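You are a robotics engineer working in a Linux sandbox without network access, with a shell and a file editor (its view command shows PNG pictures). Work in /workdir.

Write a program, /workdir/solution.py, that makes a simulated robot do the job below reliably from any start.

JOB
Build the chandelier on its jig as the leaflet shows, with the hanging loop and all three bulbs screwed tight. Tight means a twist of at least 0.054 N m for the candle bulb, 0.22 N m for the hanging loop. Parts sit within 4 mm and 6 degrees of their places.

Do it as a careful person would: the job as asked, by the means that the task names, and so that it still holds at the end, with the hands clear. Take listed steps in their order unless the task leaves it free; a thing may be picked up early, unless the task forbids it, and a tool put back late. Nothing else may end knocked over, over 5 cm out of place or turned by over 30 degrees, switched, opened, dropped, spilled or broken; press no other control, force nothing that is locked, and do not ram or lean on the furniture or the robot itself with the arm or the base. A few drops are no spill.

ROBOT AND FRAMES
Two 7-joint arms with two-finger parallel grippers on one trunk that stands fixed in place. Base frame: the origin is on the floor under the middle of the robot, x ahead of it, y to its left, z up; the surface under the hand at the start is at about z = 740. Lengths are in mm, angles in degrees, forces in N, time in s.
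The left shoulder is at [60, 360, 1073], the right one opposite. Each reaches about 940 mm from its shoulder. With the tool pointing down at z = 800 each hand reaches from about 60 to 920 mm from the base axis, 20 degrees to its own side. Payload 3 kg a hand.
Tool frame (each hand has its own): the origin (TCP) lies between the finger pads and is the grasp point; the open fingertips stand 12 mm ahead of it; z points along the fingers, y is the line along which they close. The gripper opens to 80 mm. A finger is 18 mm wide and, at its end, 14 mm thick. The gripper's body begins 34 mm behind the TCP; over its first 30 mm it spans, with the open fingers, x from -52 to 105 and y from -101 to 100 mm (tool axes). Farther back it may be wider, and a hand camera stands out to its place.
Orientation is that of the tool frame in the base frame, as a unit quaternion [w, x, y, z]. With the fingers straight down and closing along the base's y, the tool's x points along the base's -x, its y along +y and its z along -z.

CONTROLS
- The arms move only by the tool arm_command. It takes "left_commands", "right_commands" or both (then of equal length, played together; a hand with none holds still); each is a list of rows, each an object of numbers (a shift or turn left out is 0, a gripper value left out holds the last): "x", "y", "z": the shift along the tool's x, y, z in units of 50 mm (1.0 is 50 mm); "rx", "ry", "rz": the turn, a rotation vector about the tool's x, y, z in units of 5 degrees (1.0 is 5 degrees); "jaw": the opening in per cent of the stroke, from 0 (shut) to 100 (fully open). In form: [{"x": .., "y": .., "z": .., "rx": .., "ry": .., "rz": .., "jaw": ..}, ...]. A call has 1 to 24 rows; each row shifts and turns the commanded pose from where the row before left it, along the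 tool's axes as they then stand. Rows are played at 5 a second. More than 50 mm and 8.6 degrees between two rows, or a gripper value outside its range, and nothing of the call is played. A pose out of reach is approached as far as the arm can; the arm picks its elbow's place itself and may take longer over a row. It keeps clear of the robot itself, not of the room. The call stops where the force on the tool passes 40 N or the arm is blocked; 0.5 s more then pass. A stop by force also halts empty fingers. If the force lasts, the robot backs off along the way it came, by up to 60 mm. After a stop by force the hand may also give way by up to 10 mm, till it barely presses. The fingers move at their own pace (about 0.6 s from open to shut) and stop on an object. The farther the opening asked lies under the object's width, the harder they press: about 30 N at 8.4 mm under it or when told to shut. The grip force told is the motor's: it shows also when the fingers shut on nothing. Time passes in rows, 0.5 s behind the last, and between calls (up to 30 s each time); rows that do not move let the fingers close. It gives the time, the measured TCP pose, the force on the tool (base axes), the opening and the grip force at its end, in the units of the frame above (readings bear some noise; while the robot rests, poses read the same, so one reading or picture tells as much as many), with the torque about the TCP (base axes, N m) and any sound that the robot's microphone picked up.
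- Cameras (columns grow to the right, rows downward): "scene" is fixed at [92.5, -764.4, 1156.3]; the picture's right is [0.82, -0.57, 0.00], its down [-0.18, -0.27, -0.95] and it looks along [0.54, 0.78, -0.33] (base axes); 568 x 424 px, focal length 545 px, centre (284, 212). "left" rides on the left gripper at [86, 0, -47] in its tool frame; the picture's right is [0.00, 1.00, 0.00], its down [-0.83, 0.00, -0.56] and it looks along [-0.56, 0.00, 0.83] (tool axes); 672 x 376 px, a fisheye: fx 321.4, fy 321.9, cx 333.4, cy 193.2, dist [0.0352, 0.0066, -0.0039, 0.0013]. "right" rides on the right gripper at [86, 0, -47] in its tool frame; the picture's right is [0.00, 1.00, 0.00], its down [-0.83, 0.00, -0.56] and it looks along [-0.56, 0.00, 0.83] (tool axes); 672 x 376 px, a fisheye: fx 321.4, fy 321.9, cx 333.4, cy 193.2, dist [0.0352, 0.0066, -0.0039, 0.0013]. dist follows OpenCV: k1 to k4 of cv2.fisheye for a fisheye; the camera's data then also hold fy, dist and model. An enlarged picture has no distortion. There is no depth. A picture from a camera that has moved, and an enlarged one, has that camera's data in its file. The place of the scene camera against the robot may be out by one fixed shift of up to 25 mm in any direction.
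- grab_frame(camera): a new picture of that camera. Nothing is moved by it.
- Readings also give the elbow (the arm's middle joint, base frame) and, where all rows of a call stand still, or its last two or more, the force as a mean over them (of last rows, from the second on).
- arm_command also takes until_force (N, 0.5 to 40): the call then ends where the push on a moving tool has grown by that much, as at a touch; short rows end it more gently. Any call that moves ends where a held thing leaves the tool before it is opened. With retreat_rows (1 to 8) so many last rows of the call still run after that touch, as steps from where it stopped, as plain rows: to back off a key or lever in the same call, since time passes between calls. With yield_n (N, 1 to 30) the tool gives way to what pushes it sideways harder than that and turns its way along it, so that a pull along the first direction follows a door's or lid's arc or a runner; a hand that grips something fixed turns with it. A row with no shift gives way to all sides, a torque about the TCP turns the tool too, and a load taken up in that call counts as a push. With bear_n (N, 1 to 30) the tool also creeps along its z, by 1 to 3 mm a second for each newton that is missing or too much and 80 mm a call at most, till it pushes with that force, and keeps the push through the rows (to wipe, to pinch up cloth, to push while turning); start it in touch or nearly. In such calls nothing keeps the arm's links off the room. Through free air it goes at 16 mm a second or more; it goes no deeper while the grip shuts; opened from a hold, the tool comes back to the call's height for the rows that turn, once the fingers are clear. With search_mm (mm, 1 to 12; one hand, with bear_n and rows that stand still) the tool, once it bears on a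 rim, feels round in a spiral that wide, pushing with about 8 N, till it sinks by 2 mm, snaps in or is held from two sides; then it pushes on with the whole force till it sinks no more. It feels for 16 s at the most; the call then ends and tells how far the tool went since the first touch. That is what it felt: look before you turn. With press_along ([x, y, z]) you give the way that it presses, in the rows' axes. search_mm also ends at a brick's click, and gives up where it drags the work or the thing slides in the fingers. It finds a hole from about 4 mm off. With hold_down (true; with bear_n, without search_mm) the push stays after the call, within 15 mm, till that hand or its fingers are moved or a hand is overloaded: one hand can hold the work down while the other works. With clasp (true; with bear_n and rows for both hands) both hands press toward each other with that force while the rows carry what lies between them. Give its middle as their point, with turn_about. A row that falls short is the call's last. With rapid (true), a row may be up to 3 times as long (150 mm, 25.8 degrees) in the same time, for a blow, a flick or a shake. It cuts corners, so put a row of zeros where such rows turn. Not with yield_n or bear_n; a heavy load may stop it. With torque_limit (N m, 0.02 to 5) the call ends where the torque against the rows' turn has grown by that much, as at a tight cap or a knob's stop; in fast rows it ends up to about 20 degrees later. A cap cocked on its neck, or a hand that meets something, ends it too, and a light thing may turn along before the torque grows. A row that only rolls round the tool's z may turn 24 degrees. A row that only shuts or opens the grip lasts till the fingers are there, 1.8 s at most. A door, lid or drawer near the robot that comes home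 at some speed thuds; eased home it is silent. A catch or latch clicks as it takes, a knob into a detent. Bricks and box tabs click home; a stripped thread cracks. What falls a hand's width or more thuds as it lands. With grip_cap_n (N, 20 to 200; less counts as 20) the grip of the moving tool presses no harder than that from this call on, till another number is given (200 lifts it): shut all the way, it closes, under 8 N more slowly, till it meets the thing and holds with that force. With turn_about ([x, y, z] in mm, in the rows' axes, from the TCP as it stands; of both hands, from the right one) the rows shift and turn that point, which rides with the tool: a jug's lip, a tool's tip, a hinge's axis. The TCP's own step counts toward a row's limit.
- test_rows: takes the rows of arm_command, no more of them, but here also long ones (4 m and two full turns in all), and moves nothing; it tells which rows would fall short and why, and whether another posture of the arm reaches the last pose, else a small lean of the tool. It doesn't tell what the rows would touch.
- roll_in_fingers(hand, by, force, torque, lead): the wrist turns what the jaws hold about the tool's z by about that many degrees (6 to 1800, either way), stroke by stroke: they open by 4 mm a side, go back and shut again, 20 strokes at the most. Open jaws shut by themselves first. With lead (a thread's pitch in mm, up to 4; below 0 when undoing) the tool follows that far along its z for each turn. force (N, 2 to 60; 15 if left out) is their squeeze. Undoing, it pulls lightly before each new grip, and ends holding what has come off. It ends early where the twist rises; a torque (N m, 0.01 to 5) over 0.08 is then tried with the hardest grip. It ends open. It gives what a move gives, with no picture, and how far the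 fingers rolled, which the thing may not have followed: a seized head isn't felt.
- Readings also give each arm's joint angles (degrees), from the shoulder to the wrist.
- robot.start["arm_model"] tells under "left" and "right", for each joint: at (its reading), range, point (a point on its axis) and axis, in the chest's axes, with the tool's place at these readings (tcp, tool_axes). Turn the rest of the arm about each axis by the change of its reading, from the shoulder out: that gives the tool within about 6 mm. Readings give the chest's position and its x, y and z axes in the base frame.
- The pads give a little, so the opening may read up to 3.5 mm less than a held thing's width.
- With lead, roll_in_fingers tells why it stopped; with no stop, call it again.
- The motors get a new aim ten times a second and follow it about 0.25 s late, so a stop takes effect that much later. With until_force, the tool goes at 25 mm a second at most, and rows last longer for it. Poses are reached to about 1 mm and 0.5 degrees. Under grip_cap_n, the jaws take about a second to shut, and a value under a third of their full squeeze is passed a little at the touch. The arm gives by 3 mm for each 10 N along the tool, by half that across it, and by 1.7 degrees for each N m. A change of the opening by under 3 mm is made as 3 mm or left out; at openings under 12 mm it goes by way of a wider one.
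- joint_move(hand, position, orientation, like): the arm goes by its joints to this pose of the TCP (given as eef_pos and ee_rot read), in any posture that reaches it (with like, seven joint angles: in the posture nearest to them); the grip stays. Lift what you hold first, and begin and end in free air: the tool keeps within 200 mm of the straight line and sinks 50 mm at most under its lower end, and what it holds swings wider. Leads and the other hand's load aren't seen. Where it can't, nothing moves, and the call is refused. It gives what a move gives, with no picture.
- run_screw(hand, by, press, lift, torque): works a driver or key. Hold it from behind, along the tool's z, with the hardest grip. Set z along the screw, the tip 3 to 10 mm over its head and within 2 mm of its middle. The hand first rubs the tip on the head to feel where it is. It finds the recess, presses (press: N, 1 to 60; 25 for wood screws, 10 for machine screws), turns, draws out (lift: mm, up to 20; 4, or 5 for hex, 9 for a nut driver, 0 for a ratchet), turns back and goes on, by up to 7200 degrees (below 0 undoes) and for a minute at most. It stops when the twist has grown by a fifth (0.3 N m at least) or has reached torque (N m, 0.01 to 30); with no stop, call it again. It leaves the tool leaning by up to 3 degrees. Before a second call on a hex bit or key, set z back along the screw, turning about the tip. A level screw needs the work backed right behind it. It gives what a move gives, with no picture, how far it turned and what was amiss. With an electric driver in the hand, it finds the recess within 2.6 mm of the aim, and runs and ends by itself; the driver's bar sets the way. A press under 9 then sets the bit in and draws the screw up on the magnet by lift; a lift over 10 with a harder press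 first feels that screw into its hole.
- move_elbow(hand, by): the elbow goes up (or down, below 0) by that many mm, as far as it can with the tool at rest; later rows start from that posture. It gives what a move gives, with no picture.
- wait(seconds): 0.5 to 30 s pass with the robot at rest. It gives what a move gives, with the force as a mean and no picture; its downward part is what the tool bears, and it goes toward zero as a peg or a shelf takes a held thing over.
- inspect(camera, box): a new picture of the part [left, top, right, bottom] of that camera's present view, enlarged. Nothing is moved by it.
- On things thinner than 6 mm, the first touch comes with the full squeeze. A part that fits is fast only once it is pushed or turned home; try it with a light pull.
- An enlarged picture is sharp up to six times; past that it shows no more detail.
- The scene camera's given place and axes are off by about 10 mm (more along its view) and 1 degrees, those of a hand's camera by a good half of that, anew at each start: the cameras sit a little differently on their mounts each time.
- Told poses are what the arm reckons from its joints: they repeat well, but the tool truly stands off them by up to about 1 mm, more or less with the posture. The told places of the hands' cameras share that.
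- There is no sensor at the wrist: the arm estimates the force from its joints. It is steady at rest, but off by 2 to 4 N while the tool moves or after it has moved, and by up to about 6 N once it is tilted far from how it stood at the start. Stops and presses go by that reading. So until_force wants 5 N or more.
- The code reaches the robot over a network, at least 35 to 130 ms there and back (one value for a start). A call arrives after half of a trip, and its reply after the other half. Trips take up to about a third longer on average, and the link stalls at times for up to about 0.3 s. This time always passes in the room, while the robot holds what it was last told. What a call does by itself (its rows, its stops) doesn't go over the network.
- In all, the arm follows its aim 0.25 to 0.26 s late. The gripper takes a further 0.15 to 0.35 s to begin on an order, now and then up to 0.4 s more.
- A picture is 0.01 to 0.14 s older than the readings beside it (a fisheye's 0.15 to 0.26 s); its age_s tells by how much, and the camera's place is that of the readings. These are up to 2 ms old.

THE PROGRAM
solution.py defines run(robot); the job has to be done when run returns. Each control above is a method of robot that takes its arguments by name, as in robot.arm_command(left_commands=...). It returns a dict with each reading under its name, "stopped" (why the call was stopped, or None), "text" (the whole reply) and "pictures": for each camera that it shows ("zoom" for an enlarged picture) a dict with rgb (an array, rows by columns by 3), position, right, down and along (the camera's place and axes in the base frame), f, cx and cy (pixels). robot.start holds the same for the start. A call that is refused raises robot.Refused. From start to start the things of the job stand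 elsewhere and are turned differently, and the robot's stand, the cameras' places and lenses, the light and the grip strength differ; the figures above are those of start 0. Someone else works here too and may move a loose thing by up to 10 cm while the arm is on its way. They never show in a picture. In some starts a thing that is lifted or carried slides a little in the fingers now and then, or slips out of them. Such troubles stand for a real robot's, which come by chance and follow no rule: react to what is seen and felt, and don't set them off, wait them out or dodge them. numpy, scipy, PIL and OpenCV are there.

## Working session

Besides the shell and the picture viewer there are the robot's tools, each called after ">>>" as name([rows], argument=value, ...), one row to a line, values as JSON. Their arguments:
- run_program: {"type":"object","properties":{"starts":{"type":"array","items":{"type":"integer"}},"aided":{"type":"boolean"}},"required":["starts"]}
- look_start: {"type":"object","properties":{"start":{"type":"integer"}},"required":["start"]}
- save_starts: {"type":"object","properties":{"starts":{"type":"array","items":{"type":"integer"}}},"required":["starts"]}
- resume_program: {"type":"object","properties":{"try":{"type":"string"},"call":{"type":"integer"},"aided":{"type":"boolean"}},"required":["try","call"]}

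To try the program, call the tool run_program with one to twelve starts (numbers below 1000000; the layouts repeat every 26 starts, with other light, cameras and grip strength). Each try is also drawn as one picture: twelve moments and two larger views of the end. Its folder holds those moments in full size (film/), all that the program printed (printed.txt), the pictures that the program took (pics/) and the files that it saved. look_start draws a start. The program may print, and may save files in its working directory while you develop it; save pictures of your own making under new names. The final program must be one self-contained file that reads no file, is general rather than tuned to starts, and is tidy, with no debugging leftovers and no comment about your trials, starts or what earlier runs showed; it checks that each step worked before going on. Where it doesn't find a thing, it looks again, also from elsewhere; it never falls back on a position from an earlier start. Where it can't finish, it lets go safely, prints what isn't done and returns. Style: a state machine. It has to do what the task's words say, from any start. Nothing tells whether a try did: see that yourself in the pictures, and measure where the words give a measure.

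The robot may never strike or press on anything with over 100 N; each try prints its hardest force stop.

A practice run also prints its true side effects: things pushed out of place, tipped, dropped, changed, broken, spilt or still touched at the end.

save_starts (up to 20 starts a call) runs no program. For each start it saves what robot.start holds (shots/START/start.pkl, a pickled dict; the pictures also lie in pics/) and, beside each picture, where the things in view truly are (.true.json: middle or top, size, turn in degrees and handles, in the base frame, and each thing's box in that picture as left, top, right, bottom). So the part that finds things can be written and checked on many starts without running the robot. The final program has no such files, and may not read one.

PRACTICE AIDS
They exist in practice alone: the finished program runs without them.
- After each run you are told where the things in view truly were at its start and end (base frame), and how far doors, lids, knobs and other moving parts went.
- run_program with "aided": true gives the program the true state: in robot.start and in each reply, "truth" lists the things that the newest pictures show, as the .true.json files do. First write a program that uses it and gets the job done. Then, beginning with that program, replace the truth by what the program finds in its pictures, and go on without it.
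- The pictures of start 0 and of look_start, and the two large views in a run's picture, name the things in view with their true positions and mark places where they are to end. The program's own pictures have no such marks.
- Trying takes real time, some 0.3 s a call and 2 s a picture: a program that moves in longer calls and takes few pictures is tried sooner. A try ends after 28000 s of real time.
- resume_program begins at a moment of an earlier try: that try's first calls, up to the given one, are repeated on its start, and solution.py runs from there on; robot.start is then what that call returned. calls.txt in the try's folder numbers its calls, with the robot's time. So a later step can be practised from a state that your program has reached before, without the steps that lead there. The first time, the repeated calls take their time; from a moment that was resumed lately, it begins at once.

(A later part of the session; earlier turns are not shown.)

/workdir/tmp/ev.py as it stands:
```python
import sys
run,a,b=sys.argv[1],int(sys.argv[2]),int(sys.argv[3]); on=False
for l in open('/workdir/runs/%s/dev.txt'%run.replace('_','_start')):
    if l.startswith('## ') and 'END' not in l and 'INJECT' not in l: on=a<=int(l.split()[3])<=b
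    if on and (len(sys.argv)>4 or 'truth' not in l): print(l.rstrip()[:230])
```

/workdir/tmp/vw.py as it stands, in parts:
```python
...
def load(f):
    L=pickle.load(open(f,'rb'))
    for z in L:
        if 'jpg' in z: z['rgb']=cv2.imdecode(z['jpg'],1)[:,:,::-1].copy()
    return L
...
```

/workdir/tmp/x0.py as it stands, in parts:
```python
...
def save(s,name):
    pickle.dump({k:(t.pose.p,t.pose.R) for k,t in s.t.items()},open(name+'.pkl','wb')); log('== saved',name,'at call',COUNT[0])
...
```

```bash
cd /workdir; cat src/j_screwing.py src/i_handling.py
```

```text
# ---------------------------------------------------------------------------------------------
# Screwing
# ---------------------------------------------------------------------------------------------

# A thread: its pitch, the twist (N m) to read for it to be surely tight and the one to aim at,
# degrees for each row and for a fair stroke, where to grip the part and how wide to open round it.
Thread = namedtuple("Thread", "pitch tight aim swing fair hold opening")
THREADS = {"bulb": Thread(2.5, 0.19, 0.28, 8, 60, Hold(42, 32), 48),
           "loop": Thread(1.4, 0.3, 0.42, 6, 200, Hold(44, 6), 46)}
MOST_STROKES, PAD_WIDTH = 70, 18.0


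class Crank:
    """Turns a part on its thread, stroke by stroke, within the sweep that the hand has room for.

    The hand starts at the sweep's beginning, with the part in its fingers or between them.
    The twist's reading has an offset, which shows whenever the fingers open after a stroke.
    """

    def __init__(self, shop, arm, seat):
        self.arm, self.seat, self.part, self.thread = arm, seat, seat.part, THREADS[seat.kind]
        self.rotation, self.angle, self.turned = arm.aim.R, 0.0, 0.0
        self.offsets, self.firm, self.gained = [], [], [0.0]
        self.pinch = arm.width
        tools = [arm.aim.turned(rot_z(azimuth), self.part.pose.p) for azimuth in AZIMUTHS]
        costs = Scene(shop, shop.standing(), seat).around.crowding(arm, tools, hand_surface(50))
        steps = max(2, free_turns(np.r_[0, 0, 0, costs[3:]])[0])
        while steps > 2 and not arm.reaches(tools[1:steps + 1]):
            steps -= 1
        self.sweep = 10.0 * steps

    def turn(self, angle, **options):
        """Turns the gripped part clockwise, following the thread; returns why it was stopped."""
        arm, start, lead = self.arm, self.arm.aim, self.thread.pitch / 360
        steps = np.linspace(0, angle, math.ceil(angle / self.thread.swing - 0.01) + 1)[1:]
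        poses = [start.turned(rot_z(-step), self.part.pose.p).shifted(-UP * lead * step)
                 for step in steps]
        before = bearing(arm.pose.R[:, 0])
        stopped = arm.feel(*poses, swing=8.5, **options)
        short = (angle - before + bearing(arm.pose.R[:, 0]) + 60) % 360 - 60
        self.angle, self.turned = self.angle + angle - short, self.turned + angle - short
        sunk = min(lead * self.turned, self.seat.thread)
        self.part.pose = Pose((*self.part.pose.p[:2], self.seat.goal.p[2] - sunk),
                              rot_z(short - angle) @ self.part.pose.R)
        trouble = stopped or ("out of reach" if short > 5 else None)
        if trouble and "torque" not in trouble:
            raise StepFailed(f"the {self.part.kind} could not be turned: {trouble}")
        return stopped

    def twist(self):
        """The twist on the part; it reads true only after a clockwise turn."""
        return self.arm.read("moment")[2] - np.median(self.offsets or [0])

    def lag(self):
        """How far the loop has stayed behind the fingers, by prying them apart."""
        return bearing((PAD_WIDTH, max(0.0, self.arm.width - self.pinch)))

    def nip_up(self):
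        """Turns on in small steps while the twist rises; tells whether it has risen."""
        twists = [self.twist()]
        while sum(twists[-2:]) < 2 * self.thread.aim and len(twists) < 14:
            if self.angle > self.sweep + 6 or self.lag() > 12:
                break
            if len(twists) > 6 and max(twists[-3:]) < 0.15 and self.lag() < 2.5:
                return False
            self.turn(2)
            twists.append(self.twist())
        return True

    def stroke(self):
        """Turns to the end of the sweep, or until the part has come to bear."""
        step = 4
        while self.sweep - self.angle > 3:
            stopped = self.turn(min(self.sweep - self.angle, step), torque_limit=0.25)
            if (stopped or self.twist() > 0.2) and self.nip_up():
                break
            step = 24 * self.thread.swing

    def release(self):
        """Opens the fingers; the twist falls by as much as the part has borne."""
        arm, before, lag = self.arm, self.arm.read("moment")[2], self.lag()
        arm.jaw(self.thread.opening)
        arm.load = arm.grip = None
        self.offsets.append(arm.read("moment")[2])
        self.firm.append(before - self.offsets[-1] > self.thread.tight or lag > 10)
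        self.part.pose, self.turned = self.part.pose * Pose(R=rot_z(lag)), self.turned - lag
        self.gained.append(self.turned)

    def is_tight(self):
        """Whether the part has borne the twist twice running, and has hardly turned any more."""
        borne = sum(self.firm[-2:]) == 2
        return borne and self.gained[-1] - self.gained[-2] < min(45, self.sweep - 3)

    def is_hopeless(self):
        turns = self.seat.thread / self.thread.pitch
        return self.turned > 360 * (turns + 2) or len(self.firm) > MOST_STROKES

    def grip(self):
        if not self.arm.shut_on(self.thread.hold.width):
            raise StepFailed(f"the fingers did not get the {self.part.kind}")
        self.pinch = self.arm.width

    def turn_back(self):
        """Takes the open hand back: for a bulb all the way, for the loop to its flat sides."""
        arm, start = self.arm, 0.0
        if self.part.kind == "loop":
            start = (bearing(self.rotation[:, 1]) - bearing(self.part.pose.R[:, 0])) % 180
        if start > self.sweep - 10:
            raise StepFailed(f"there is no room to turn the {self.part.kind}")
        centre = self.part.pose(UP * self.thread.hold.height)
        angles = np.linspace(self.angle, start, math.ceil(abs(self.angle - start) / 8) + 2)
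        arm.move(*(Pose(centre, rot_z(-angle) @ self.rotation) for angle in angles), swing=8.5)
        home_in(arm, arm.aim, UP, [0])
        self.angle = start


def hover_over(shop, seat):
    """Brings an open hand over a part that stands on its thread; returns that arm."""
    scene = Scene(shop, shop.standing(), seat)
    choice, arm = min(((scene.seating(arm, top_grip(seat.kind, 0, tilt)), arm)
                       for arm, tilt in product(shop.arms, (0, 10))), key=lambda pair: pair[0].cost)
    if not np.isfinite(choice.cost):
        raise StepFailed(f"no hand can get at the {seat.kind}")
    arm.trying = choice.tool
    shop.set_opening(arm, THREADS[seat.kind].opening)
    shop.travel(arm, choice.tool.shifted(UP * 55))
    return arm


def sight_on_thread(shop, arm, seat, play):
    """Measures a part that stands on its thread; tells whether it was seen."""
    part, spread = seat.part, [2, 2, play, 1, 1, 10 if seat.kind == "loop" else 0]
    match = Match(part, [arm.zoom(part.surface(8), 14)], shop.around(part))
    if match.attempt([part.pose, *spun(part.kind, part.pose)], spread, 8, enough=0.7).score > SEEN:
        part.pose = seat.upright(match.pose)
    return match.score > SEEN


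def reach_round(arm, seat):
    tool = Pose(seat.part.pose(UP * THREADS[seat.kind].hold.height), arm.aim.R)
    if arm.feel(tool, shift=5, until_force=10):
        raise StepFailed(f"the fingers met something on the way to the {seat.kind}")


def screw_tight(shop, seat):
    """Screws the part down on its seat until it is tight; returns the arm that did it.

    If the hand that has brought the part is cramped, it only starts it, and None is returned.
    """
    thread, arm = THREADS[seat.kind], shop.holder()
    if arm is None:
        arm = hover_over(shop, seat)
        if not sight_on_thread(shop, arm, seat, 4):
            raise PartLost(seat.part)
        reach_round(arm, seat)
    try:
        crank = Crank(shop, arm, seat)
        if arm.load:
            arm.feel(arm.aim.shifted(-UP))
            crank.turn(min(crank.sweep, 120), torque_limit=0.6)
            crank.release()
            if crank.sweep < thread.fair:
                return None
        while not crank.is_tight():
            if crank.is_hopeless():
                raise StepFailed(f"the {seat.kind} does not come tight")
            crank.turn_back()
            crank.grip()
            crank.stroke()
            crank.release()
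        return arm
    finally:
        let_go(shop, arm, seat.part, thread.opening)


def true_up(shop, seat):
    """Screwing swings a chandelier arm within its play; this takes it back by its bulb."""
    arm, peg = hover_over(shop, seat), seat.base.pose((-ARM_SPAN, 0, 0))
    for extra in (0.4, 0.8, 1.2):
        if not sight_on_thread(shop, arm, seat, 0.5):
            break
        error = wrap(bearing(seat.home - peg) - bearing(seat.part.pose.p - peg))
        if abs(error) < 0.8:
            break
        reach_round(arm, seat)
        try:
            arm.jaw(0)
            home_in(arm, arm.pose.turned(rot_z(error + np.sign(error) * extra), peg), UP, [0, 0])
        finally:
            let_go(shop, arm, seat.part, THREADS[seat.kind].opening)
    arm.trying = None
# ---------------------------------------------------------------------------------------------
# Handling parts
# ---------------------------------------------------------------------------------------------

SEEN = 0.35
HOVER = 32.0
SWINGS = (0, 15, -15, 30, -30)
HOST_EXTENTS = {"hub": 110, "arm": 70, "shade": 150}


class PartLost(StepFailed):
    """A part is not where it was thought to be."""

    def __init__(self, part):
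        super().__init__(f"the {part.kind} is not where it should be")
        self.part = part


def sight_loose(shop, arm, part):
    match = refit(shop, part, [arm.zoom(part.surface(8), 14)], 8)
    if match.score < SEEN:
        raise PartLost(part)
    part.seen_at(match.pose)


def strays(pose, tool, crosswise):
    """Poses that a held part may have come to: slid down, swung round or gone askew."""
    turns = [*product(SWINGS, SWINGS if crosswise else [0])][1:]
    turns += [(side * swing, 0) for swing, side in product(range(45, 106, 15), (1, -1))]
    slid = [pose.shifted(-slide * rising_way(tool)) for slide in (12, 22)]
    return slid + [pose.turned(turn(tool.R @ (0, swing, skew)), tool.p) for swing, skew in turns]


def check_grip(shop, arm):
    """Measures how the part sits in the fingers; a poor match calls for a wider look."""
    part = arm.load
    if not arm.holds():
        arm.settle()
    if not arm.holds():
        raise StepFailed(f"the {part.kind} has slipped out")
    part.pose = arm.pose * arm.grip
    tool, crosswise = arm.pose, angle_between(part.pose.axis, arm.pose.axis) < 125
    twist = 3 if crosswise or part.kind in TURNED_PARTS else 0
    slid, views = [4, 1.5 if crosswise else 0.7, 6, 2, 8, 2 * twist], []
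    for wide in (False, True):
        views.insert(0, arm.frame() if wide else arm.zoom(part.surface(8), 12))
        match = Match(part, views, shop.around(part), tool)
        match.attempt([part.pose], [1.5, 0.7, 1, 1, 2, twist], 3)
        match.attempt([part.pose], slid, 9, 0.05)
        if wide:
            match.attempt(strays(part.pose, tool, crosswise), slid, 9, 0.1, 0.62)
        if crosswise:
            match.attempt(spun(part.kind, match.pose), slid, 5, 0.08, 0.5)
        if match.score > 0.5:
            break
    if match.score > 0.25:
        part.seen_at(match.pose)
        arm.grip = tool.inverse() * part.pose


def home_in(arm, tool, way, distances):
    """Nears the tool pose in steps that each take out the error of the last."""
    for distance in distances:
        error = tool.shifted(way * distance) * arm.pose.inverse()
        if arm.feel(error * arm.aim, shift=12, until_force=12):
            raise StepFailed("the hand met something")


def close_on(arm, part, hold, tool, way):
    """Goes the last way to the tool pose, feeling for anything in between, and grips the part."""
    if arm.feel(arm.aim.shifted(tool.p - arm.pose.p), shift=5, until_force=8):
        if (arm.pose.p - tool.p) @ way > 2:
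            raise StepFailed(f"the fingers met something on the way to the {part.kind}")
        arm.feel(arm.aim.shifted(way))
    if not arm.shut_on(hold.width):
        arm.jaw(opening_for(hold))
        raise PartLost(part)
    arm.take(part)
    arm.grip = settled(part.kind, hold, arm.grip)


def fetch(shop, plan):
    arm, part, hold = plan.arm, plan.part, plan.hold
    shop.set_opening(arm, opening_for(hold))
    above = part.surface(8)[:, 2].max() + HOVER - plan.tool.p[2]
    shop.travel(arm, plan.tool.shifted(UP * above))
    before = part.pose
    sight_loose(shop, arm, part)
    centre = before(UP * hold.height)
    swing = turn_of(part.pose.R @ before.R.T)[2]
    shift = (part.pose(UP * hold.height) - centre) * (1, 1, 0)
    tool = plan.tool.turned(rot_z(swing), centre).shifted(shift)
    if not np.isfinite(Scene(shop, shop.standing(part)).holding(arm, hold, [tool]).cost):
        raise StepFailed(f"there is no room for the hand at the {part.kind}")
    way = rising_way(tool)
    home_in(arm, tool, way, [above - 4, above - 10])
    close_on(arm, part, hold, tool, way)
    shop.unseat(part)
    arm.move(arm.aim.shifted(UP * 35), shift=12)
    check_grip(shop, arm)


def let_go(shop, arm, part, width):
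    """Opens the fingers and lifts them above the part and whatever it sits on."""
    arm.jaw(width)
    arm.load = arm.grip = None
    top = max(thing.surface(8)[:, 2].max() for thing in shop.standing()
              if flat_distance(thing.pose.p, part.pose.p) < 6)
    clear = arm.aim.shifted(rising_way(arm.aim) * 20)
    clear = Pose((*clear.p[:2], max(top + HOVER, clear.p[2])), clear.R)
    arm.move(arm.aim.shifted(rising_way(arm.aim) * 20), clear, clear, shift=15)


def put_down(shop, arm, hold, spots, slack):
    """Sets the held part down at the first of the spots where the hand has room."""
    part, scene, best = arm.load, Scene(shop, shop.standing()), Choice()
    for spot in spots:
        best = min(best, scene.setting(arm, hold, arm.grip, spot, slack), key=cost_of)
        if best.cost < TIGHT:
            break
    if best.tool is None:
        raise StepFailed(f"there is no room to put the {part.kind} down")
    arm.trying = best.tool
    hanging = TABLE - best.tool(arm.surface())[:, 2].min()
    shop.travel(arm, best.tool.shifted(UP * (28 + max(hanging, -3))))
    check_grip(shop, arm)
    rest = Thing(part.kind, set_on_table(part.kind, part.pose))
    landing = arm.aim.shifted(UP * (rest.surface(2.5)[:, 2].min() - part.surface(2.5)[:, 2].min()))
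    arm.feel(landing.shifted(UP * 1.5), shift=4, until_force=12)
    arm.feel(landing.shifted(-UP * 2.5), shift=2, until_force=5)
    part.pose = set_on_table(part.kind, arm.pose * arm.grip)
    let_go(shop, arm, part, opening_for(hold._replace(aside=0)))
    arm.trying = None
    sight_loose(shop, arm, part)


def set_down_here(shop):
    """Lowers the held part until it rests on whatever is under it, and lets go."""
    arm = shop.holder()
    part, gap = arm.load, arm.pose(arm.surface())[:, 2].min() - TABLE
    arm.feel(arm.aim.shifted(-UP * gap), shift=5, until_force=6)
    part.pose = arm.pose * arm.grip
    let_go(shop, arm, part, arm.width + 18)


def meeting_pose(shop, giver, taking):
    """Where the giver offers the part: both hands lean toward each other, low over the table."""
    taker, relief = shop.other(giver), Scene(shop, shop.standing()).relief
    if cKDTree(GRIPPER.surface(11)).query(taking(GRIPPER.surface(11)))[0].min() < 6:
        raise StepFailed("the hands would touch each other")
    apart, outward = unit(taking.axis - UP), heading(90 * giver.side)
    down = unit(np.cross(apart, (0, 1, 0)))
    in_tool = np.array([down, apart, np.cross(down, apart)])
    rotation = np.c_[-UP, outward, np.cross(-UP, outward)] @ in_tool
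    offsets = product((-200, -150, -80), range(-225, 226, 75), (110, 150, 190, 240, 300))
    places = [shop.jig.pose.p + offset for offset in offsets]
    offers = [Pose(place, rot_y(pitch) @ rotation) for place, pitch in product(places, (0, -15))]
    costs = np.array([(offer.p[2] - TABLE) / 25 for offer in offers])
    for arm, hand in ((giver, Pose()), (taker, taking)):
        retreat = [[offer * hand * Pose(-UP * back) for offer in offers]
                   for back in range(0, 101, 20)]
        costs += 2 * np.max([relief.crowding(arm, tools, arm.surface()) for tools in retreat], 0)
    if not np.isfinite(costs.min()):
        raise StepFailed("there is no room for the hands to meet")
    return offers[int(np.argmin(costs))]


def sight_offered(giver, taker):
    """Measures the part in one hand with the other's camera; it may have swung in the fingers."""
    part, tool, spread = giver.load, giver.pose, [2, 2, 2, 2, 4, 2]
    match = Match(part, [taker.zoom(part.surface(8), 22)], [(fingers(giver.width), tool)], tool)
    match.attempt([part.pose.turned(turn(swing * tool.R[:, 1]), tool.p)
                   for swing in (0, 12, -12, 24, -24, 36, -36)], spread, 5, enough=0.6)
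    if match.attempt(spun(part.kind, match.pose), spread, 5, 0.08, 0.5).score < SEEN:
        raise StepFailed(f"the {taker.name} camera does not see the {part.kind}")
    part.seen_at(match.pose)
    giver.grip = tool.inverse() * part.pose


def hand_over(shop, giver, grip):
    """The other hand takes the held part by its top, in this grip."""
    taker, part = shop.other(giver), giver.load
    hold = TOP_HOLDS[part.kind]

    def taking():
        roll = 0 if part.kind in TURNED_PARTS else bearing(giver.grip.R[1]) - 90
        return giver.grip * Pose(R=rot_z(roll)) * grip.inverse()

    shop.park(taker)
    taker.jaw(opening_for(hold))
    shop.travel(giver, meeting_pose(shop, giver, taking()))
    check_grip(shop, giver)
    tool, back = giver.pose * taking(), part.pose.axis
    shop.fly(taker, tool.shifted(back * 100))
    taker.move(tool.shifted(back * 60), tool.shifted(back * 60), shift=20)
    sight_offered(giver, taker)
    if angle_between(back, part.pose.axis) > 10:
        raise StepFailed(f"the {part.kind} has swung round in the fingers")
    tool = giver.pose * taking()
    home_in(taker, tool, back, [48, 40])
    try:
        close_on(taker, part, hold, tool, back)
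    except StepFailed as failure:
        taker.move(tool.shifted(back * 60), shift=15)
        raise StepFailed(f"the {taker.name} hand did not get the {part.kind}") from failure
    giver.jaw(giver.width + 16)
    giver.load = giver.grip = None
    giver.move(giver.aim * Pose(-UP * 40), giver.aim * Pose(-UP * 100), shift=20)
    check_grip(shop, taker)


def holding_at(arm, goal):
    """The tool pose, nearest to the present one, that has the held part at the goal."""
    if arm.load.kind not in KEYED_PARTS:
        now = arm.pose * arm.grip
        goal = Pose(goal.p, aligning(now.axis, goal.axis) @ now.R)
    return goal * arm.grip.inverse()


def sight_host(shop, arm, seat, tool):
    """Hovers over the seat, and measures what the held part goes on."""
    host, hover = seat.base, hovering(seat, tool)
    lift = Scene(shop, shop.standing()).relief.lifts(arm, [hover], arm.surface(), 9)[0]
    shop.travel(arm, hover.shifted(UP * max(lift, 0)))
    check_grip(shop, arm)
    points = host.surface(5)
    mouth = seat.goal((-ARM_SPAN, 0, 35) if seat.kind == "arm" else UP * seat.depth)
    points = points[np.linalg.norm(points - mouth, axis=1) < HOST_EXTENTS.get(seat.kind, 45)]
    spread = [2, 2, 0.4, 0.4, 0.4, seat.kind in KEYED_PARTS]
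    fit = fit_shape(host.shape, [arm.zoom(points, 11)], host.pose, spread, Pose(points.mean(0)),
                    shop.around(host), 5)
    if fit.score > SEEN:
        host.pose = fit.pose
    arm.move(Pose((*holding_at(arm, seat.goal).p[:2], arm.aim.p[2]), arm.aim.R), shift=20)


def ease_in(arm, seat, tool):
    """Starts the hub into its close nest: a corner dips in and goes home, the rest follows."""
    corners = [seat.goal.R @ heading(30 + 60 * i) for i in range(6)]
    corner = max(corners, key=lambda corner: corner @ tool.R[:, 1] * (-1) ** len(arm.failures))

    def tipped(ahead, height, tilt):
        pose = tool.turned(turn(tilt * np.cross(UP, corner)), seat.goal(UP * HUB_FOOT))
        return pose.shifted(ahead * corner + UP * (seat.depth + height))

    arm.move(tipped(-2.5, 12, 7), shift=10, swing=2)
    home_in(arm, tipped(-2.5, 2.6, 7), UP, [7, 4, 0])
    error = arm.aim * tipped(-2.5, 2.6, 7).inverse()
    way = (2.5, 2.6, 7), (2.5, 0, 5), (2, -2.5, 2.5), (1.5, -4, 0), (0, -6, 0)
    arm.feel(*(error * tipped(*step) for step in way), shift=1.5, swing=0.5, until_force=10)


def insert(shop, arm, seat):
    """Slides the held part on to its seat, as far as the hand can follow it."""
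    choice = Scene(shop, shop.standing(), seat).seating(arm, arm.grip)
    if not np.isfinite(choice.cost):
        raise StepFailed(f"the {arm.name} hand cannot bring the {seat.kind} to its seat")
    arm.trying = choice.tool
    sight_host(shop, arm, seat, choice.tool)
    tool, way = holding_at(arm, seat.goal), seat.goal.axis

    def left():
        return (arm.pose.p - tool.p) @ way

    if seat.kind == "hub":
        ease_in(arm, seat, tool)
    else:
        home_in(arm, tool, way, [seat.depth + gap for gap in (14, 8, 3)])
    lowest, before = choice.drop or -3, np.inf
    for _ in range(7):
        arm.feel(arm.aim.shifted(-way * (left() - lowest)), shift=2.5, until_force=5)
        blocked, before = abs(left() - before) < 1.5, left()
        if blocked and seat.kind != "hub" and (left() > seat.depth - 5 or seat.kind == "arm"):
            arm.play([{}] * 2, bear_n=5, search_mm=3, press_along=list(-way @ arm.pose.R))
            arm.aim, before = arm.pose, np.inf
        if not arm.holds():
            raise StepFailed(f"the {seat.kind} has slipped out")
        if left() < choice.drop + 2.5:
            break
    if left() > max(choice.drop + 2.5, seat.depth - 25):
        raise StepFailed(f"the {seat.kind} does not go on")
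    arm.load.pose = seat.upright(Pose(seat.goal.p, (arm.pose * arm.grip).R))


def check_seated(shop, arm, seat, part):
    """Makes sure that the part is down on its seat; a part that is stuck higher up is found."""
    part.pose = seat.upright(Pose(seat.goal(-UP * seat.thread), part.pose.R))
    spread, points = [3, 3, 2, 1, 1, 2 if part.kind in TURNED_PARTS else 0], part.surface(8)
    for heights in np.arange(0, seat.thread + 4, 3), np.arange(0, seat.depth + seat.thread + 6, 5):
        view = arm.zoom(np.concatenate([points, points + UP * heights[-1]]), 12)
        match = Match(part, [view], shop.around(part))
        match.attempt([part.pose.shifted(UP * height) for height in heights], spread, 6)
        if match.score > SEEN and seat.bears(match.pose):
            part.pose = match.pose
            return
    if match.score < SEEN + 0.1:
        raise PartLost(part)
    part.pose = match.pose
    raise StepFailed(f"the {part.kind} is not down on its seat")
```

```bash
cd /workdir/tmp; cat > tw.py <<'E'
import sys,re
for run in sys.argv[1:]:
    d='/workdir/runs/%s/'%run.replace('_','_start')
    st=[(l.split()[1],int(l.split()[3]),l.split()[6] if len(l.split())>6 else '') for l in open(d+'dev.txt') if l.startswith('## ') and 'END' not in l and 'INJECT' not in l]
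    C={}
    for l in open(d+'calls_dev.txt'):
        m=re.match(r'(\d+) [\d.]+ (\w+) .* M \[(.*?)\] w ([\d.]+) ([\d.]+)',l)
        if m: C[int(m[1])]=(float(m[3].split(',')[2]),float(m[4]),float(m[5]))
    for (s,a,k),(s2,b,_) in zip(st,st[1:]):
        if s=='screw':
            ns=[n for n in sorted(C) if a<=n<=b]
            dr=[round(C[p][0]-C[n][0],2) for p,n in zip(ns,ns[1:]) if C[p][2]>8 and C[n][2]<3]
            print(run,k,len(dr),'strokes; drops',dr[-5:],'->',s2)
E
python3 tw.py 045_88 045_99 045_85 045_107 045_118 045_121; cat ../runs/045_start107/printed.txt | tail -5; python3 ev.py 045_107 1120 1200 | grep -v "^   fit"
```

```text
045_88 loop 1 strokes; drops [-0.01] -> screw
045_88 loop 14 strokes; drops [0.02, -0.02, 0.02, 0.3, 0.43] -> plan
045_88 bulb 18 strokes; drops [0.0, -0.01, 0.05, 0.45, 0.41] -> plan
045_88 bulb 20 strokes; drops [0.0, 0.03, 0.15, 0.34, 0.47] -> plan
045_88 bulb 17 strokes; drops [0.04, 0.11, 0.09, 0.43, 0.44] -> true_up
045_99 loop 14 strokes; drops [-0.01, -0.09, -0.01, 0.33, 0.38] -> plan
045_99 bulb 10 strokes; drops [0.0, -0.04, 0.01, 0.25, 0.47] -> plan
045_99 bulb 7 strokes; drops [0.0, -0.02, 0.01, 0.33, 0.32] -> plan
045_99 bulb 9 strokes; drops [-0.01, 0.03, 0.0, 0.42, 0.37] -> true_up
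045_85 loop 16 strokes; drops [-0.04, 0.22, 0.25, 0.39, 0.39] -> plan
045_85 bulb 1 strokes; drops [0.01] -> screw
045_85 bulb 28 strokes; drops [0.05, -0.01, 0.0, 0.29, 0.44] -> plan
045_85 bulb 9 strokes; drops [0.03, 0.02, -0.01, 0.32, 0.42] -> plan
045_85 bulb 11 strokes; drops [0.0, 0.01, -0.03, 0.36, 0.47] -> true_up
045_107 loop 14 strokes; drops [-0.02, -0.04, 0.05, 0.57, 0.59] -> plan
045_107 bulb 15 strokes; drops [0.02, -0.02, -0.09, 0.47, 0.48] -> plan
045_107 bulb 6 strokes; drops [-0.1, 0.07, -0.03, 0.57, 0.54] -> plan
045_107 bulb 9 strokes; drops [0.01, -0.08, -0.04, 0.43, 0.68] -> true_up
045_118 loop 14 strokes; drops [0.02, 0.03, 0.03, 0.44, 0.43] -> plan
045_118 bulb 10 strokes; drops [-0.09, -0.08, -0.02, 0.43, 0.28] -> plan
045_118 bulb 10 strokes; drops [-0.04, 0.09, -0.06, 0.4, 0.43] -> plan
045_118 bulb 8 strokes; drops [0.0, 0.11, 0.02, 0.29, 0.36] -> true_up
045_121 loop 15 strokes; drops [0.03, 0.09, 0.08, 0.53, 0.51] -> plan
045_121 bulb 10 strokes; drops [-0.02, 0.06, -0.02, 0.44, 0.55] -> plan
045_121 bulb 9 strokes; drops [0.03, 0.17, 0.11, 0.29, 0.62] -> plan
045_121 bulb 10 strokes; drops [0.0, 0.02, 0.02, 0.48, 0.37] -> true_up
R 410 FETCH collar the collar is not where it should be
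R 1140 FETCH bulb there is no room for the hand at the bulb
The chandelier is built.
## plan call 1127 t 1818.8 bulb
   PLAN bulb [ 840.7 -321.2  760.1] right az -4 tilt 24 Hold(height=6, width=11, aside=0, gap=9) left seat 19.2
## fetch call 1127 t 1818.8 bulb
## recover call 1140 t 1839.7 bulb TROUBLE: there is no room for the hand at the bulb
## plan call 1141 t 1841.1 bulb
   PLAN shade [ 901.7 -290.8  739.9] right az 0 tilt 20 Hold(height=96, width=54, aside=0, gap=9) right [507.8 301.2 740. ] 12.5
## fetch call 1141 t 1841.1 bulb
## put_aside call 1154 t 1858.2 bulb
## plan call 1165 t 1876.9 bulb
   PLAN bulb [ 843.5 -323.1  763.6] right az -7 tilt 12 Hold(height=6, width=11, aside=0, gap=9) left seat 9.3
## fetch call 1165 t 1876.9 bulb
## hand_over call 1179 t 1898.0 bulb
## insert call 1200 t 1928.4 bulb
```

```bash
cd /workdir/tmp; python3 - <<'E'
from PIL import Image
ims=[Image.open('/workdir/runs/045_start%d/film.png'%s) for s in (99,85,107,118,121,88)]
W=Image.new('RGB',(3*540,2*400))
for i,im in enumerate(ims): W.paste(im.crop((50,600,590,1000)),((i%3)*540,(i//3)*400))
W.save('a.png')
E
ls ../runs/045_start99/film
```

```text
00_0s.png
01_48s.png
02_104s.png
03_186s.png
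04_332s.png
05_511s.png
06_740s.png
07_917s.png
08_1140s.png
09_1482s.png
10_1825s.png
11_2231s.png
```

View /workdir/tmp/a.png

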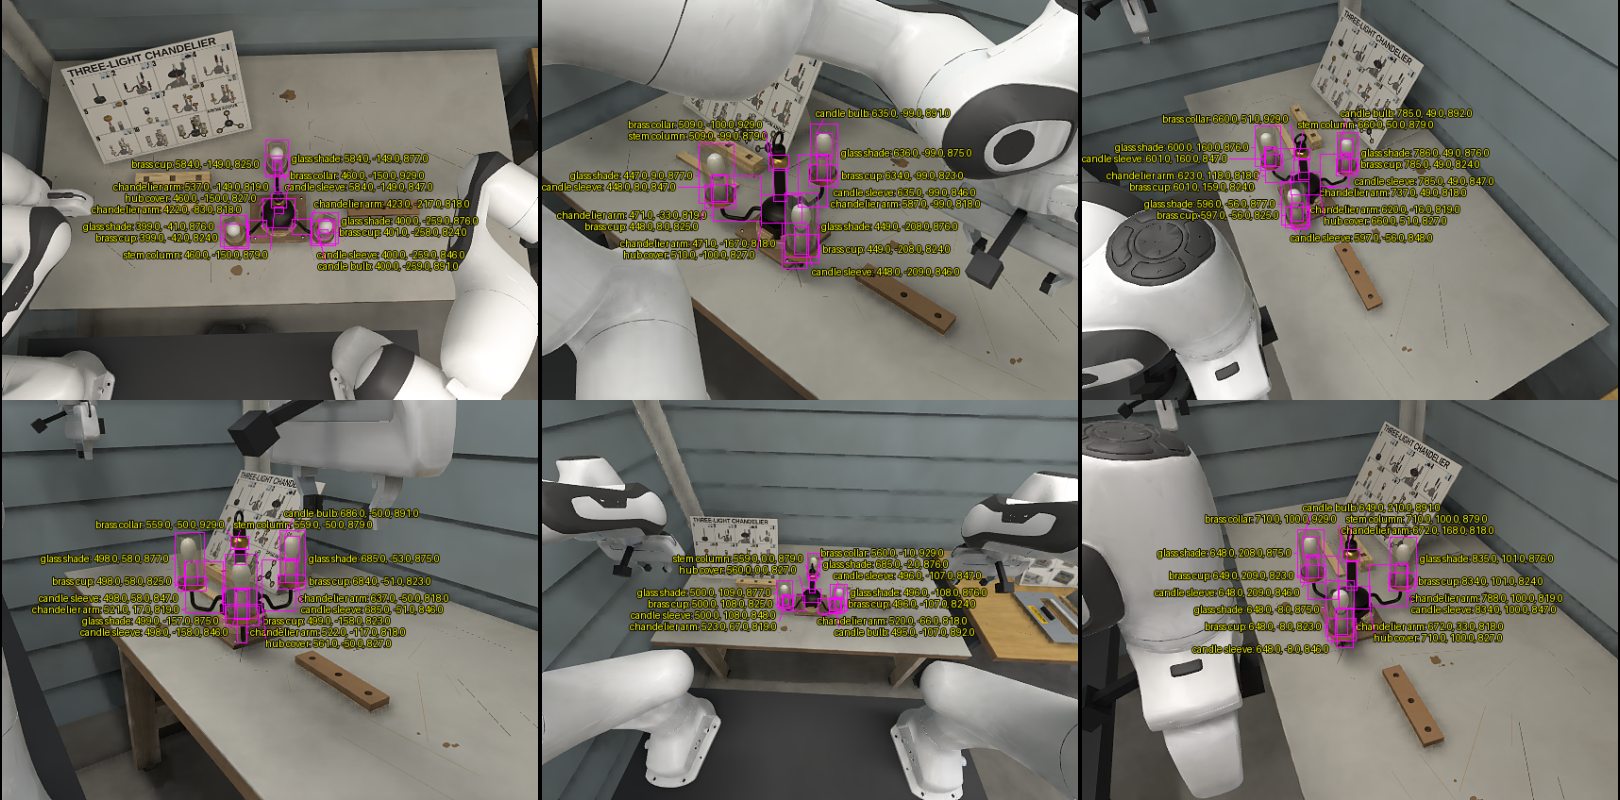

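```bash
cd /workdir/tmp; python3 - <<'E'
import re
for run in ['045_107','045_121','045_99','045_118']:
    on=False
    print(run)
    for l in open('/workdir/runs/%s/dev.txt'%run.replace('_','_start')):
        if l.startswith('CAL'): print(l.rstrip()[:200])
        if l.startswith('## '): on='true_up' in l
        if on: print(l.rstrip()[:200])
E
cat ../src/f_workshop.py
```

```text
045_107
CAL left [-2.3 -3.3  7.3] [-0.45, -0.25, -0.02] [ 0.8  1.8 -0.2] [659.8  49.2 740. ]
CAL right [ 4.1  1.8 -9.4] [-0.25, -0.37, -0.35] [ 0.   0.  -1.5] [659.8  49.2 740. ]
## true_up call 1297 t 2088.6 bulb
   fit bulb [1303] at [786.   46.7 862.1] d [ 0.7  2.  -0.2] r [ 0.1 -0.5 -0. ] score 0.72
   fit bulb [1310] at [786.1  49.8 862. ] d [ 0.2  3.2 -0.1] r [ 0.3 -0.8 -0. ] score 0.71
   fit bulb [1319] at [599.6 156.9 861.4] d [-2.1 -1.1 -0.2] r [-0.1  0.1 -0. ] score 0.91
   fit bulb [1333] at [598.5 -56.4 863. ] d [ 4.8 -2.8  0.3] r [-0.1 -0.4 -0. ] score 0.81
045_121
CAL left [-2.1  1.6 -9.3] [-0.41, 0.3, 0.01] [ 0.6 -0.6 -0.3] [559.4  -0.1 740. ]
CAL right [-0.9  3.  -2.3] [0.11, -0.01, -0.06] [ 0.   0.  -1.2] [559.4  -0.1 740. ]
## true_up call 1198 t 1881.8 bulb
   fit bulb [1203] at [682.6  -6.9 862.4] d [-0.7  1.1 -0.4] r [ 0.3 -0.3 -0. ] score 0.92
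   fit bulb [1210] at [683.    0.8 862.2] d [ 0.4  7.7 -0.2] r [ 0.  -0.4  0. ] score 0.88
   fit bulb [1222] at [ 501.  -107.1  862.9] d [ 6.9 -4.3 -0.5] r [ 0.3 -0.3 -0. ] score 0.79
   fit bulb [1229] at [ 497.5 -105.6  862.7] d [-3.5  1.5 -0.2] r [-0.2  0.1  0. ] score 0.75
   fit bulb [1243] at [498.5 106.8 862.6] d [-2.5 -3.5 -0.3] r [ 0. -0.  0.] score 0.92
045_99
CAL left [-3.  -2.5 -3.9] [0.2, -0.08, -0.31] [1.4 0.2 0.6] [ 460.4 -149.7  740. ]
CAL right [ 3.1 -0.6 -2.3] [-0.4, 0.64, -0.54] [ 0.  0. -1.] [ 460.4 -149.7  740. ]
## true_up call 1276 t 1990.6 bulb
   fit bulb [1293] at [ 582.9 -155.2  862.7] d [ 1.  -2.3  0.3] r [-0.3  0.   0. ] score 0.92
   fit bulb [1300] at [ 583.2 -149.9  862.8] d [0.4 5.2 0.1] r [-0.7 -0.3  0. ] score 0.83
   fit bulb [1316] at [395.3 -41.6 861.4] d [-6.2 -3.6 -0.2] r [ 0.2  0.3 -0. ] score 0.88
   fit bulb [1323] at [398.2 -39.6 861.5] d [3.  2.  0.1] r [ 0.1 -0.1  0. ] score 0.81
   fit bulb [1329] at [ 395.8 -253.9  862.5] d [ 2.9 -2.3 -0.1] r [-0.1 -0.1 -0. ] score 0.84
   fit bulb [1336] at [ 399.8 -255.4  862.3] d [ 4.  -1.6 -0.2] r [-0.   0.2  0. ] score 0.78
045_118
CAL left [4.  1.5 8.8] [0.13, 0.07, 0.63] [-0.5 -1.9 -0.1] [560.5 -48.8 740. ]
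CAL right [-3.2  1.9 -2.1] [0.19, 0.17, 0.15] [ 0.  0. -1.] [560.5 -48.8 740. ]
## true_up call 1224 t 1885.0 bulb
   fit bulb [1230] at [684.5 -55.3 862.5] d [ 1.5 -0.3  0.3] r [-0.5  0.2  0. ] score 0.92
   fit bulb [1237] at [685.  -49.1 862.5] d [0.5 6.2 0. ] r [-0.8 -0.1  0. ] score 0.80
   fit bulb [1252] at [ 497.5 -154.6  862. ] d [ 3.  -2.5 -0.2] r [-0.1  0.1  0. ] score 0.91
   fit bulb [1259] at [ 499.8 -156.1  861.9] d [ 2.3 -1.5 -0.1] r [0.1 0.3 0. ] score 0.87
   fit bulb [1274] at [504.2  59.8 863.5] d [-1.8 -0.8  0.4] r [ 0.2 -0.6  0. ] score 0.76
   fit bulb [1281] at [499.4  57.8 863.5] d [-4.8 -2.1  0. ] r [ 0.7 -0.   0. ] score 0.71
# ---------------------------------------------------------------------------------------------
# The workshop: what is known of the table, and safe travel over it
# ---------------------------------------------------------------------------------------------

TABLE = 740.0
UNSEEN_HEIGHT, TALLEST_PART = 275.0, 112.0
PARKING_OFFSET, WALL_OFFSET = 470.0, 635.0
EASY_ANGLES, EASY_HEIGHT = (10, -30, 0, 125, 0, 85, 0), TABLE + 480
FIXTURES = ("jig", "rack", "strip", "leaflet")


class Seat:
    """A part's place in the chandelier.

    `offset` is the part's pose on its host, `depth` how far it slides on to get there, and
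    `thread` how far it is screwed on from there. `home` is the seat's place as long as
    nothing has shifted within its play.
    """

    def __init__(self, kind, host, offset, depth, thread=0.0):
        self.kind, self.host, self.offset = kind, host, offset
        self.depth, self.thread = depth, thread
        self.part, self.done = None, False
        self.home = self.base.pose(offset.p)

    @property
    def base(self):
        return self.host.thing if isinstance(self.host, Seat) else self.host

    @property
    def goal(self):
        goal = self.base.pose * self.offset
        return Pose((*goal.p[:2], self.home[2]), goal.R)

    @property
    def thing(self):
        """The part that sits here, or a likeness of the one to come."""
        return self.part or Thing(self.kind, self.goal)

    def upright(self, pose):
        """The pose, set straight along the seat's axis."""
        return Pose(pose.p, aligning(pose.axis, self.goal.axis) @ pose.R)

    def bears(self, pose):
        """Whether a part in this pose is all the way down."""
        x, y, z = self.goal.inverse()(pose.p)
        return math.hypot(x, y) < 12 and -3.2 < z + self.thread < (2.5 if self.thread else 3.2)


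def leaflet_steps(jig):
    """All seats in the order of the leaflet; of three alike, the farthest comes first."""
    def on_top(kind, host, height, top, thread=0.0):
        return Seat(kind, host, Pose(UP * (height + thread)), top - height - thread, thread)

    hub = Seat("hub", jig, Pose(), NEST_TOP - HUB_FOOT)
    outward = Pose((POCKET_RADIUS + ARM_SPAN, 0, 22.5))
    arms = [Seat("arm", hub, Pose(R=rot_z(yaw)) * outward, 20) for yaw in (0, 120, 240)]
    arms.sort(key=lambda seat: -seat.goal.p[0])
    stem = [on_top(kind, hub, height, STEM_TOP)
            for kind, height in (("cover", 72), ("column", 102), ("collar", 177))]
    loop = on_top("loop", hub, 200, STEM_TOP, 9.3)
    cups = [on_top("cup", arm, POST_SEAT, POST_TOP) for arm in arms]
    sleeves = [on_top("sleeve", arm, POST_SEAT + 4, POST_TOP) for arm in arms]
    bulbs = [on_top("bulb", arm, 99, POST_TOP, 8) for arm in arms]
    shades = [on_top("shade", cup, 3.5, 109) for cup in cups]
    return [hub, *arms, *stem, loop, *cups, *sleeves, *bulbs, *shades]


class Workshop:
    def __init__(self, robot):
        readings = dict(robot.start)
        self.arms = [Arm(robot, name, readings) for name in HANDS]
        self.things, self.seats = [], []
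        self.jig = self.area = None
        self.floor = TABLE + UNSEEN_HEIGHT

    def set_jig(self, pose):
        self.jig = Thing("jig", pose)
        self.things = [self.jig, Thing("hub", pose)]
        left, right = self.arms
        wall = max(left.shoulder[1] + 125, pose.p[1] + WALL_OFFSET)
        left.lane = (self.parking(right).p[1] + 125, wall)
        left.linkage.wall = wall - ELBOW_ROOM
        right.lane = (-np.inf, self.parking(left).p[1] - 125)

    def lay_out(self):
        """Sets what follows from the survey: the seats and the table's extent."""
        self.seats = leaflet_steps(self.jig)
        self.seats[0].part, self.seats[0].done = self.of_kind("hub")[0], True
        self.floor = TABLE + TALLEST_PART
        places = np.array([thing.pose.p[:2] for thing in self.things])
        self.area = np.c_[places.min(0) + 25, places.max(0) - 25]

    def other(self, arm):
        return self.arms[1 - self.arms.index(arm)]

    def holder(self):
        return next((arm for arm in self.arms if arm.load), None)

    def next_seat(self):
        return next((seat for seat in self.seats if not seat.done), None)

    def unseat(self, part):
        for seat in self.seats:
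            if seat.part is part:
                seat.part, seat.done = None, False

    def of_kind(self, kind):
        return [thing for thing in self.things if thing.kind == kind]

    def standing(self, *without):
        held = [arm.load for arm in self.arms]
        return [thing for thing in self.things if thing not in without and thing not in held]

    def loose(self):
        seated = [seat.part for seat in self.seats]
        return [thing for thing in self.standing(*seated) if thing.kind not in FIXTURES]

    def movable(self):
        """The loose parts, and the hub as long as it bears nothing."""
        seated = [seat.part for seat in self.seats if seat.part]
        return self.loose() + (seated if len(seated) == 1 else [])

    def around(self, thing):
        """The shapes and poses of the things that may hide this one."""
        held = [(arm.load.shape, arm.pose * arm.grip) for arm in self.arms
                if arm.load and arm.load is not thing]
        return held + [(other.shape, other.pose) for other in self.standing(thing)]

    def is_bare(self, places):
        """Whether no known thing takes up the table at these places."""
        clouds = [thing.surface(2.5) for thing in self.standing()]
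        low = [cloud if thing.kind == "leaflet" else cloud[cloud[:, 2] < TABLE + 20]
               for thing, cloud in zip(self.standing(), clouds)]
        return Relief(TABLE, low).over(places, 2.5) < TABLE

    def relief(self, *extra):
        return Relief(self.floor, [*(thing.surface(2.5) for thing in self.standing()), *extra])

    def headroom(self, arm, pose):
        """How far the hand has to stay above this pose to be well clear of all things."""
        return max(0.0, self.relief().lifts(arm, [pose], arm.surface(), 22)[0])

    def parking(self, arm):
        aside = self.jig.pose.p[1] + PARKING_OFFSET * arm.side if self.jig else 300 * arm.side
        return Pose((400, aside, TABLE + 340), tool_rotation(180))

    def park(self, arm):
        if not arm.parked:
            self.fly(arm, self.parking(arm))
            arm.parked = True

    def set_opening(self, arm, width):
        """Lifts the empty hand clear of all things, and sets its fingers there."""
        self.park(self.other(arm))
        if headroom := self.headroom(arm, arm.aim):
            arm.move(arm.aim.shifted(UP * headroom))
        arm.jaw(width)

    def travel(self, arm, goal):
        """Takes the hand over all things to the goal, with the other hand out of the way."""
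        self.park(self.other(arm))
        self.fly(arm, goal)

    def way_to(self, arm, goal):
        """The steps of a way that the arm can follow, and that ends straight above the goal."""
        other = self.other(arm)
        for way in islice(routes(arm, goal, self.relief(other.pose(other.surface()))), 10):
            steps, descent = steps_along(arm.aim, way), steps_along(way[-1], [goal])
            angles = arm.linkage.follows(arm.angles, steps)
            if angles is not None and arm.linkage.follows(angles, descent) is not None:
                if arm.reaches([*way, goal]):
                    return steps
        return None

    def unwind(self, arm):
        """Takes an arm that is cramped straight up, and from there to an easy posture."""
        rises = np.arange(EASY_HEIGHT - arm.aim.p[2], 0, -40)
        ways = (steps_along(arm.aim, [arm.aim.shifted(UP * rise)]) for rise in rises)
        steps = next(filter(arm.reaches, ways), [])
        arm.follow(steps[:len(arm.linkage.leg(arm.angles, steps))])
        postures = list(np.linspace(arm.angles, EASY_ANGLES, 40))
        poses = [arm.linkage.chain(angles)[0] for angles in postures]
        if self.relief().lifts(arm, poses, arm.surface(), 14).max() < 0:
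            with suppress(arm.robot.Refused):
                arm.move_joints(postures)

    def fly(self, arm, goal):
        steps = self.way_to(arm, goal)
        if steps is None and not arm.parked and np.isfinite(arm.strain([goal])[0]):
            self.unwind(arm)
            steps = self.way_to(arm, goal)
        if steps is None:
            arm.failures.append(goal)
            raise StepFailed(f"no way for the {arm.name} arm")
        arm.parked = False
        arm.follow(steps)
        near = goal.shifted(UP * min(70, steps[-1].p[2] - goal.p[2]))
        arm.move(near, *(near.toward(goal, share) for share in (0.4, 0.7, 0.9, 1, 1)))
```

```bash
cd /workdir/tmp; cat > tu.py <<'E'
import pickle,glob,sys,numpy as np
np.set_printoptions(suppress=True,precision=1,linewidth=200)
for run in sys.argv[1:]:
    d='/workdir/runs/%s/'%run.replace('_','_start')
    st=[(l.split()[1],int(l.split()[3])) for l in open(d+'dev.txt') if l.startswith('## ') and 'END' not in l and 'INJECT' not in l]
    t0=[c for s,c in st if s=='true_up'][0]
    print(run,t0); last=None
    for f in sorted(glob.glob(d+'v*.pkl')):
        n=int(f[-8:-4])
        if n<t0-3: continue
        z=pickle.load(open(f,'rb')); t=z['truth']; t=t['things'] if isinstance(t,dict) else t
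        if not t: continue
        row=[(x['name'][-4:],x['centre'][:2],x['yaw'],x['tilt']) for x in t if x['name'] in('candle bulb',) or 'arm' in x['name'] or 'jig' in x['name'] or 'hub' == x['name'][-3:]]
        print(n,[s for s,c in st if c<=n][-1],row)
E
python3 tu.py 045_107 | cut -c1-330
```

```text
045_107 1297
1297 true_up [(' arm', [624.0, 118.0], 117.0, 0), (' arm', [619.0, -15.0], -122.0, 0), (' arm', [737.0, 47.0], -2.0, 0), ('bulb', [784.0, 46.0], -116.0, 0)]
1303 true_up [(' arm', [624.0, 118.0], 117.0, 0), (' arm', [619.0, -15.0], -122.0, 0), (' arm', [737.0, 47.0], -2.0, 0), ('bulb', [784.0, 46.0], -116.0, 0)]
1310 true_up [(' arm', [623.0, 118.0], 118.0, 0), (' arm', [620.0, -16.0], -121.0, 0), (' arm', [737.0, 49.0], -1.0, 0), ('bulb', [785.0, 49.0], -114.0, 0)]
1319 true_up [(' arm', [623.0, 118.0], 118.0, 0), (' arm', [620.0, -16.0], -121.0, 0), (' arm', [737.0, 49.0], -1.0, 0), ('bulb', [785.0, 49.0], -114.0, 0)]
1333 fetch [(' arm', [623.0, 118.0], 118.0, 0), (' arm', [620.0, -16.0], -121.0, 0), (' arm', [737.0, 49.0], -1.0, 0), ('bulb', [785.0, 49.0], -114.0, 0)]
1345 fetch [(' arm', [623.0, 118.0], 118.0, 0), (' arm', [620.0, -16.0], -121.0, 0), (' arm', [737.0, 49.0], -1.0, 0), ('bulb', [785.0, 49.0], -114.0, 0)]
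1351 insert [(' arm', [623.0, 118.0], 118.0, 0), (' arm', [620.0, -16.0], -121.0, 0), (' arm', [737.0, 49.0], -1.0, 0), ('bulb', [785.0, 49.0], -114.0, 0)]
1358 insert [(' arm', [623.0, 118.0], 118.0, 0), (' arm', [620.0, -16.0], -121.0, 0), (' arm', [737.0, 49.0], -1.0, 0), ('bulb', [785.0, 49.0], -114.0, 0)]
1359 insert [(' arm', [623.0, 118.0], 118.0, 0), (' arm', [620.0, -16.0], -121.0, 0), (' arm', [737.0, 49.0], -1.0, 0), ('bulb', [785.0, 49.0], -114.0, 0)]
1368 fetch [(' arm', [623.0, 118.0], 118.0, 0), (' arm', [621.0, -16.0], -121.0, 0), (' arm', [737.0, 49.0], -1.0, 0), ('bulb', [785.0, 49.0], -114.0, 0)]
1375 fetch [(' arm', [623.0, 118.0], 118.0, 0), (' arm', [621.0, -16.0], -121.0, 0), (' arm', [737.0, 49.0], -1.0, 0), ('bulb', [785.0, 49.0], -114.0, 0)]
1381 insert [(' arm', [623.0, 118.0], 118.0, 0), (' arm', [621.0, -16.0], -121.0, 0), (' arm', [737.0, 49.0], -1.0, 0), ('bulb', [785.0, 49.0], -114.0, 0)]
1386 insert [(' arm', [623.0, 118.0], 118.0, 0), (' arm', [621.0, -16.0], -121.0, 0), (' arm', [737.0, 49.0], -1.0, 0), ('bulb', [785.0, 49.0], -114.0, 0)]
1387 insert [(' arm', [623.0, 118.0], 118.0, 0), (' arm', [621.0, -16.0], -121.0, 0), (' arm', [737.0, 49.0], -1.0, 0), ('bulb', [785.0, 49.0], -114.0, 0)]
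1396 fetch [(' arm', [623.0, 118.0], 118.0, 0), (' arm', [621.0, -16.0], -121.0, 0), (' arm', [737.0, 49.0], -1.0, 0), ('bulb', [785.0, 49.0], -114.0, 0)]
1407 fetch [(' arm', [623.0, 118.0], 118.0, 0), (' arm', [621.0, -16.0], -121.0, 0), (' arm', [737.0, 49.0], -1.0, 0), ('bulb', [785.0, 49.0], -114.0, 0)]
1413 insert [(' arm', [623.0, 118.0], 118.0, 0), (' arm', [621.0, -16.0], -121.0, 0), (' arm', [737.0, 49.0], -1.0, 0), ('bulb', [785.0, 49.0], -114.0, 0)]
1418 insert [(' arm', [623.0, 118.0], 118.0, 0), (' arm', [621.0, -16.0], -121.0, 0), (' arm', [737.0, 49.0], -1.0, 0), ('bulb', [785.0, 49.0], -114.0, 0)]
1419 insert [(' arm', [623.0, 118.0], 118.0, 0), (' arm', [621.0, -16.0], -121.0, 0), (' arm', [737.0, 49.0], -1.0, 0), ('bulb', [785.0, 49.0], -114.0, 0)]
1428 finish [(' arm', [623.0, 118.0], 118.0, 0), (' arm', [620.0, -16.0], -121.0, 0), (' arm', [737.0, 49.0], -1.0, 0), ('bulb', [785.0, 49.0], -114.0, 0)]
```

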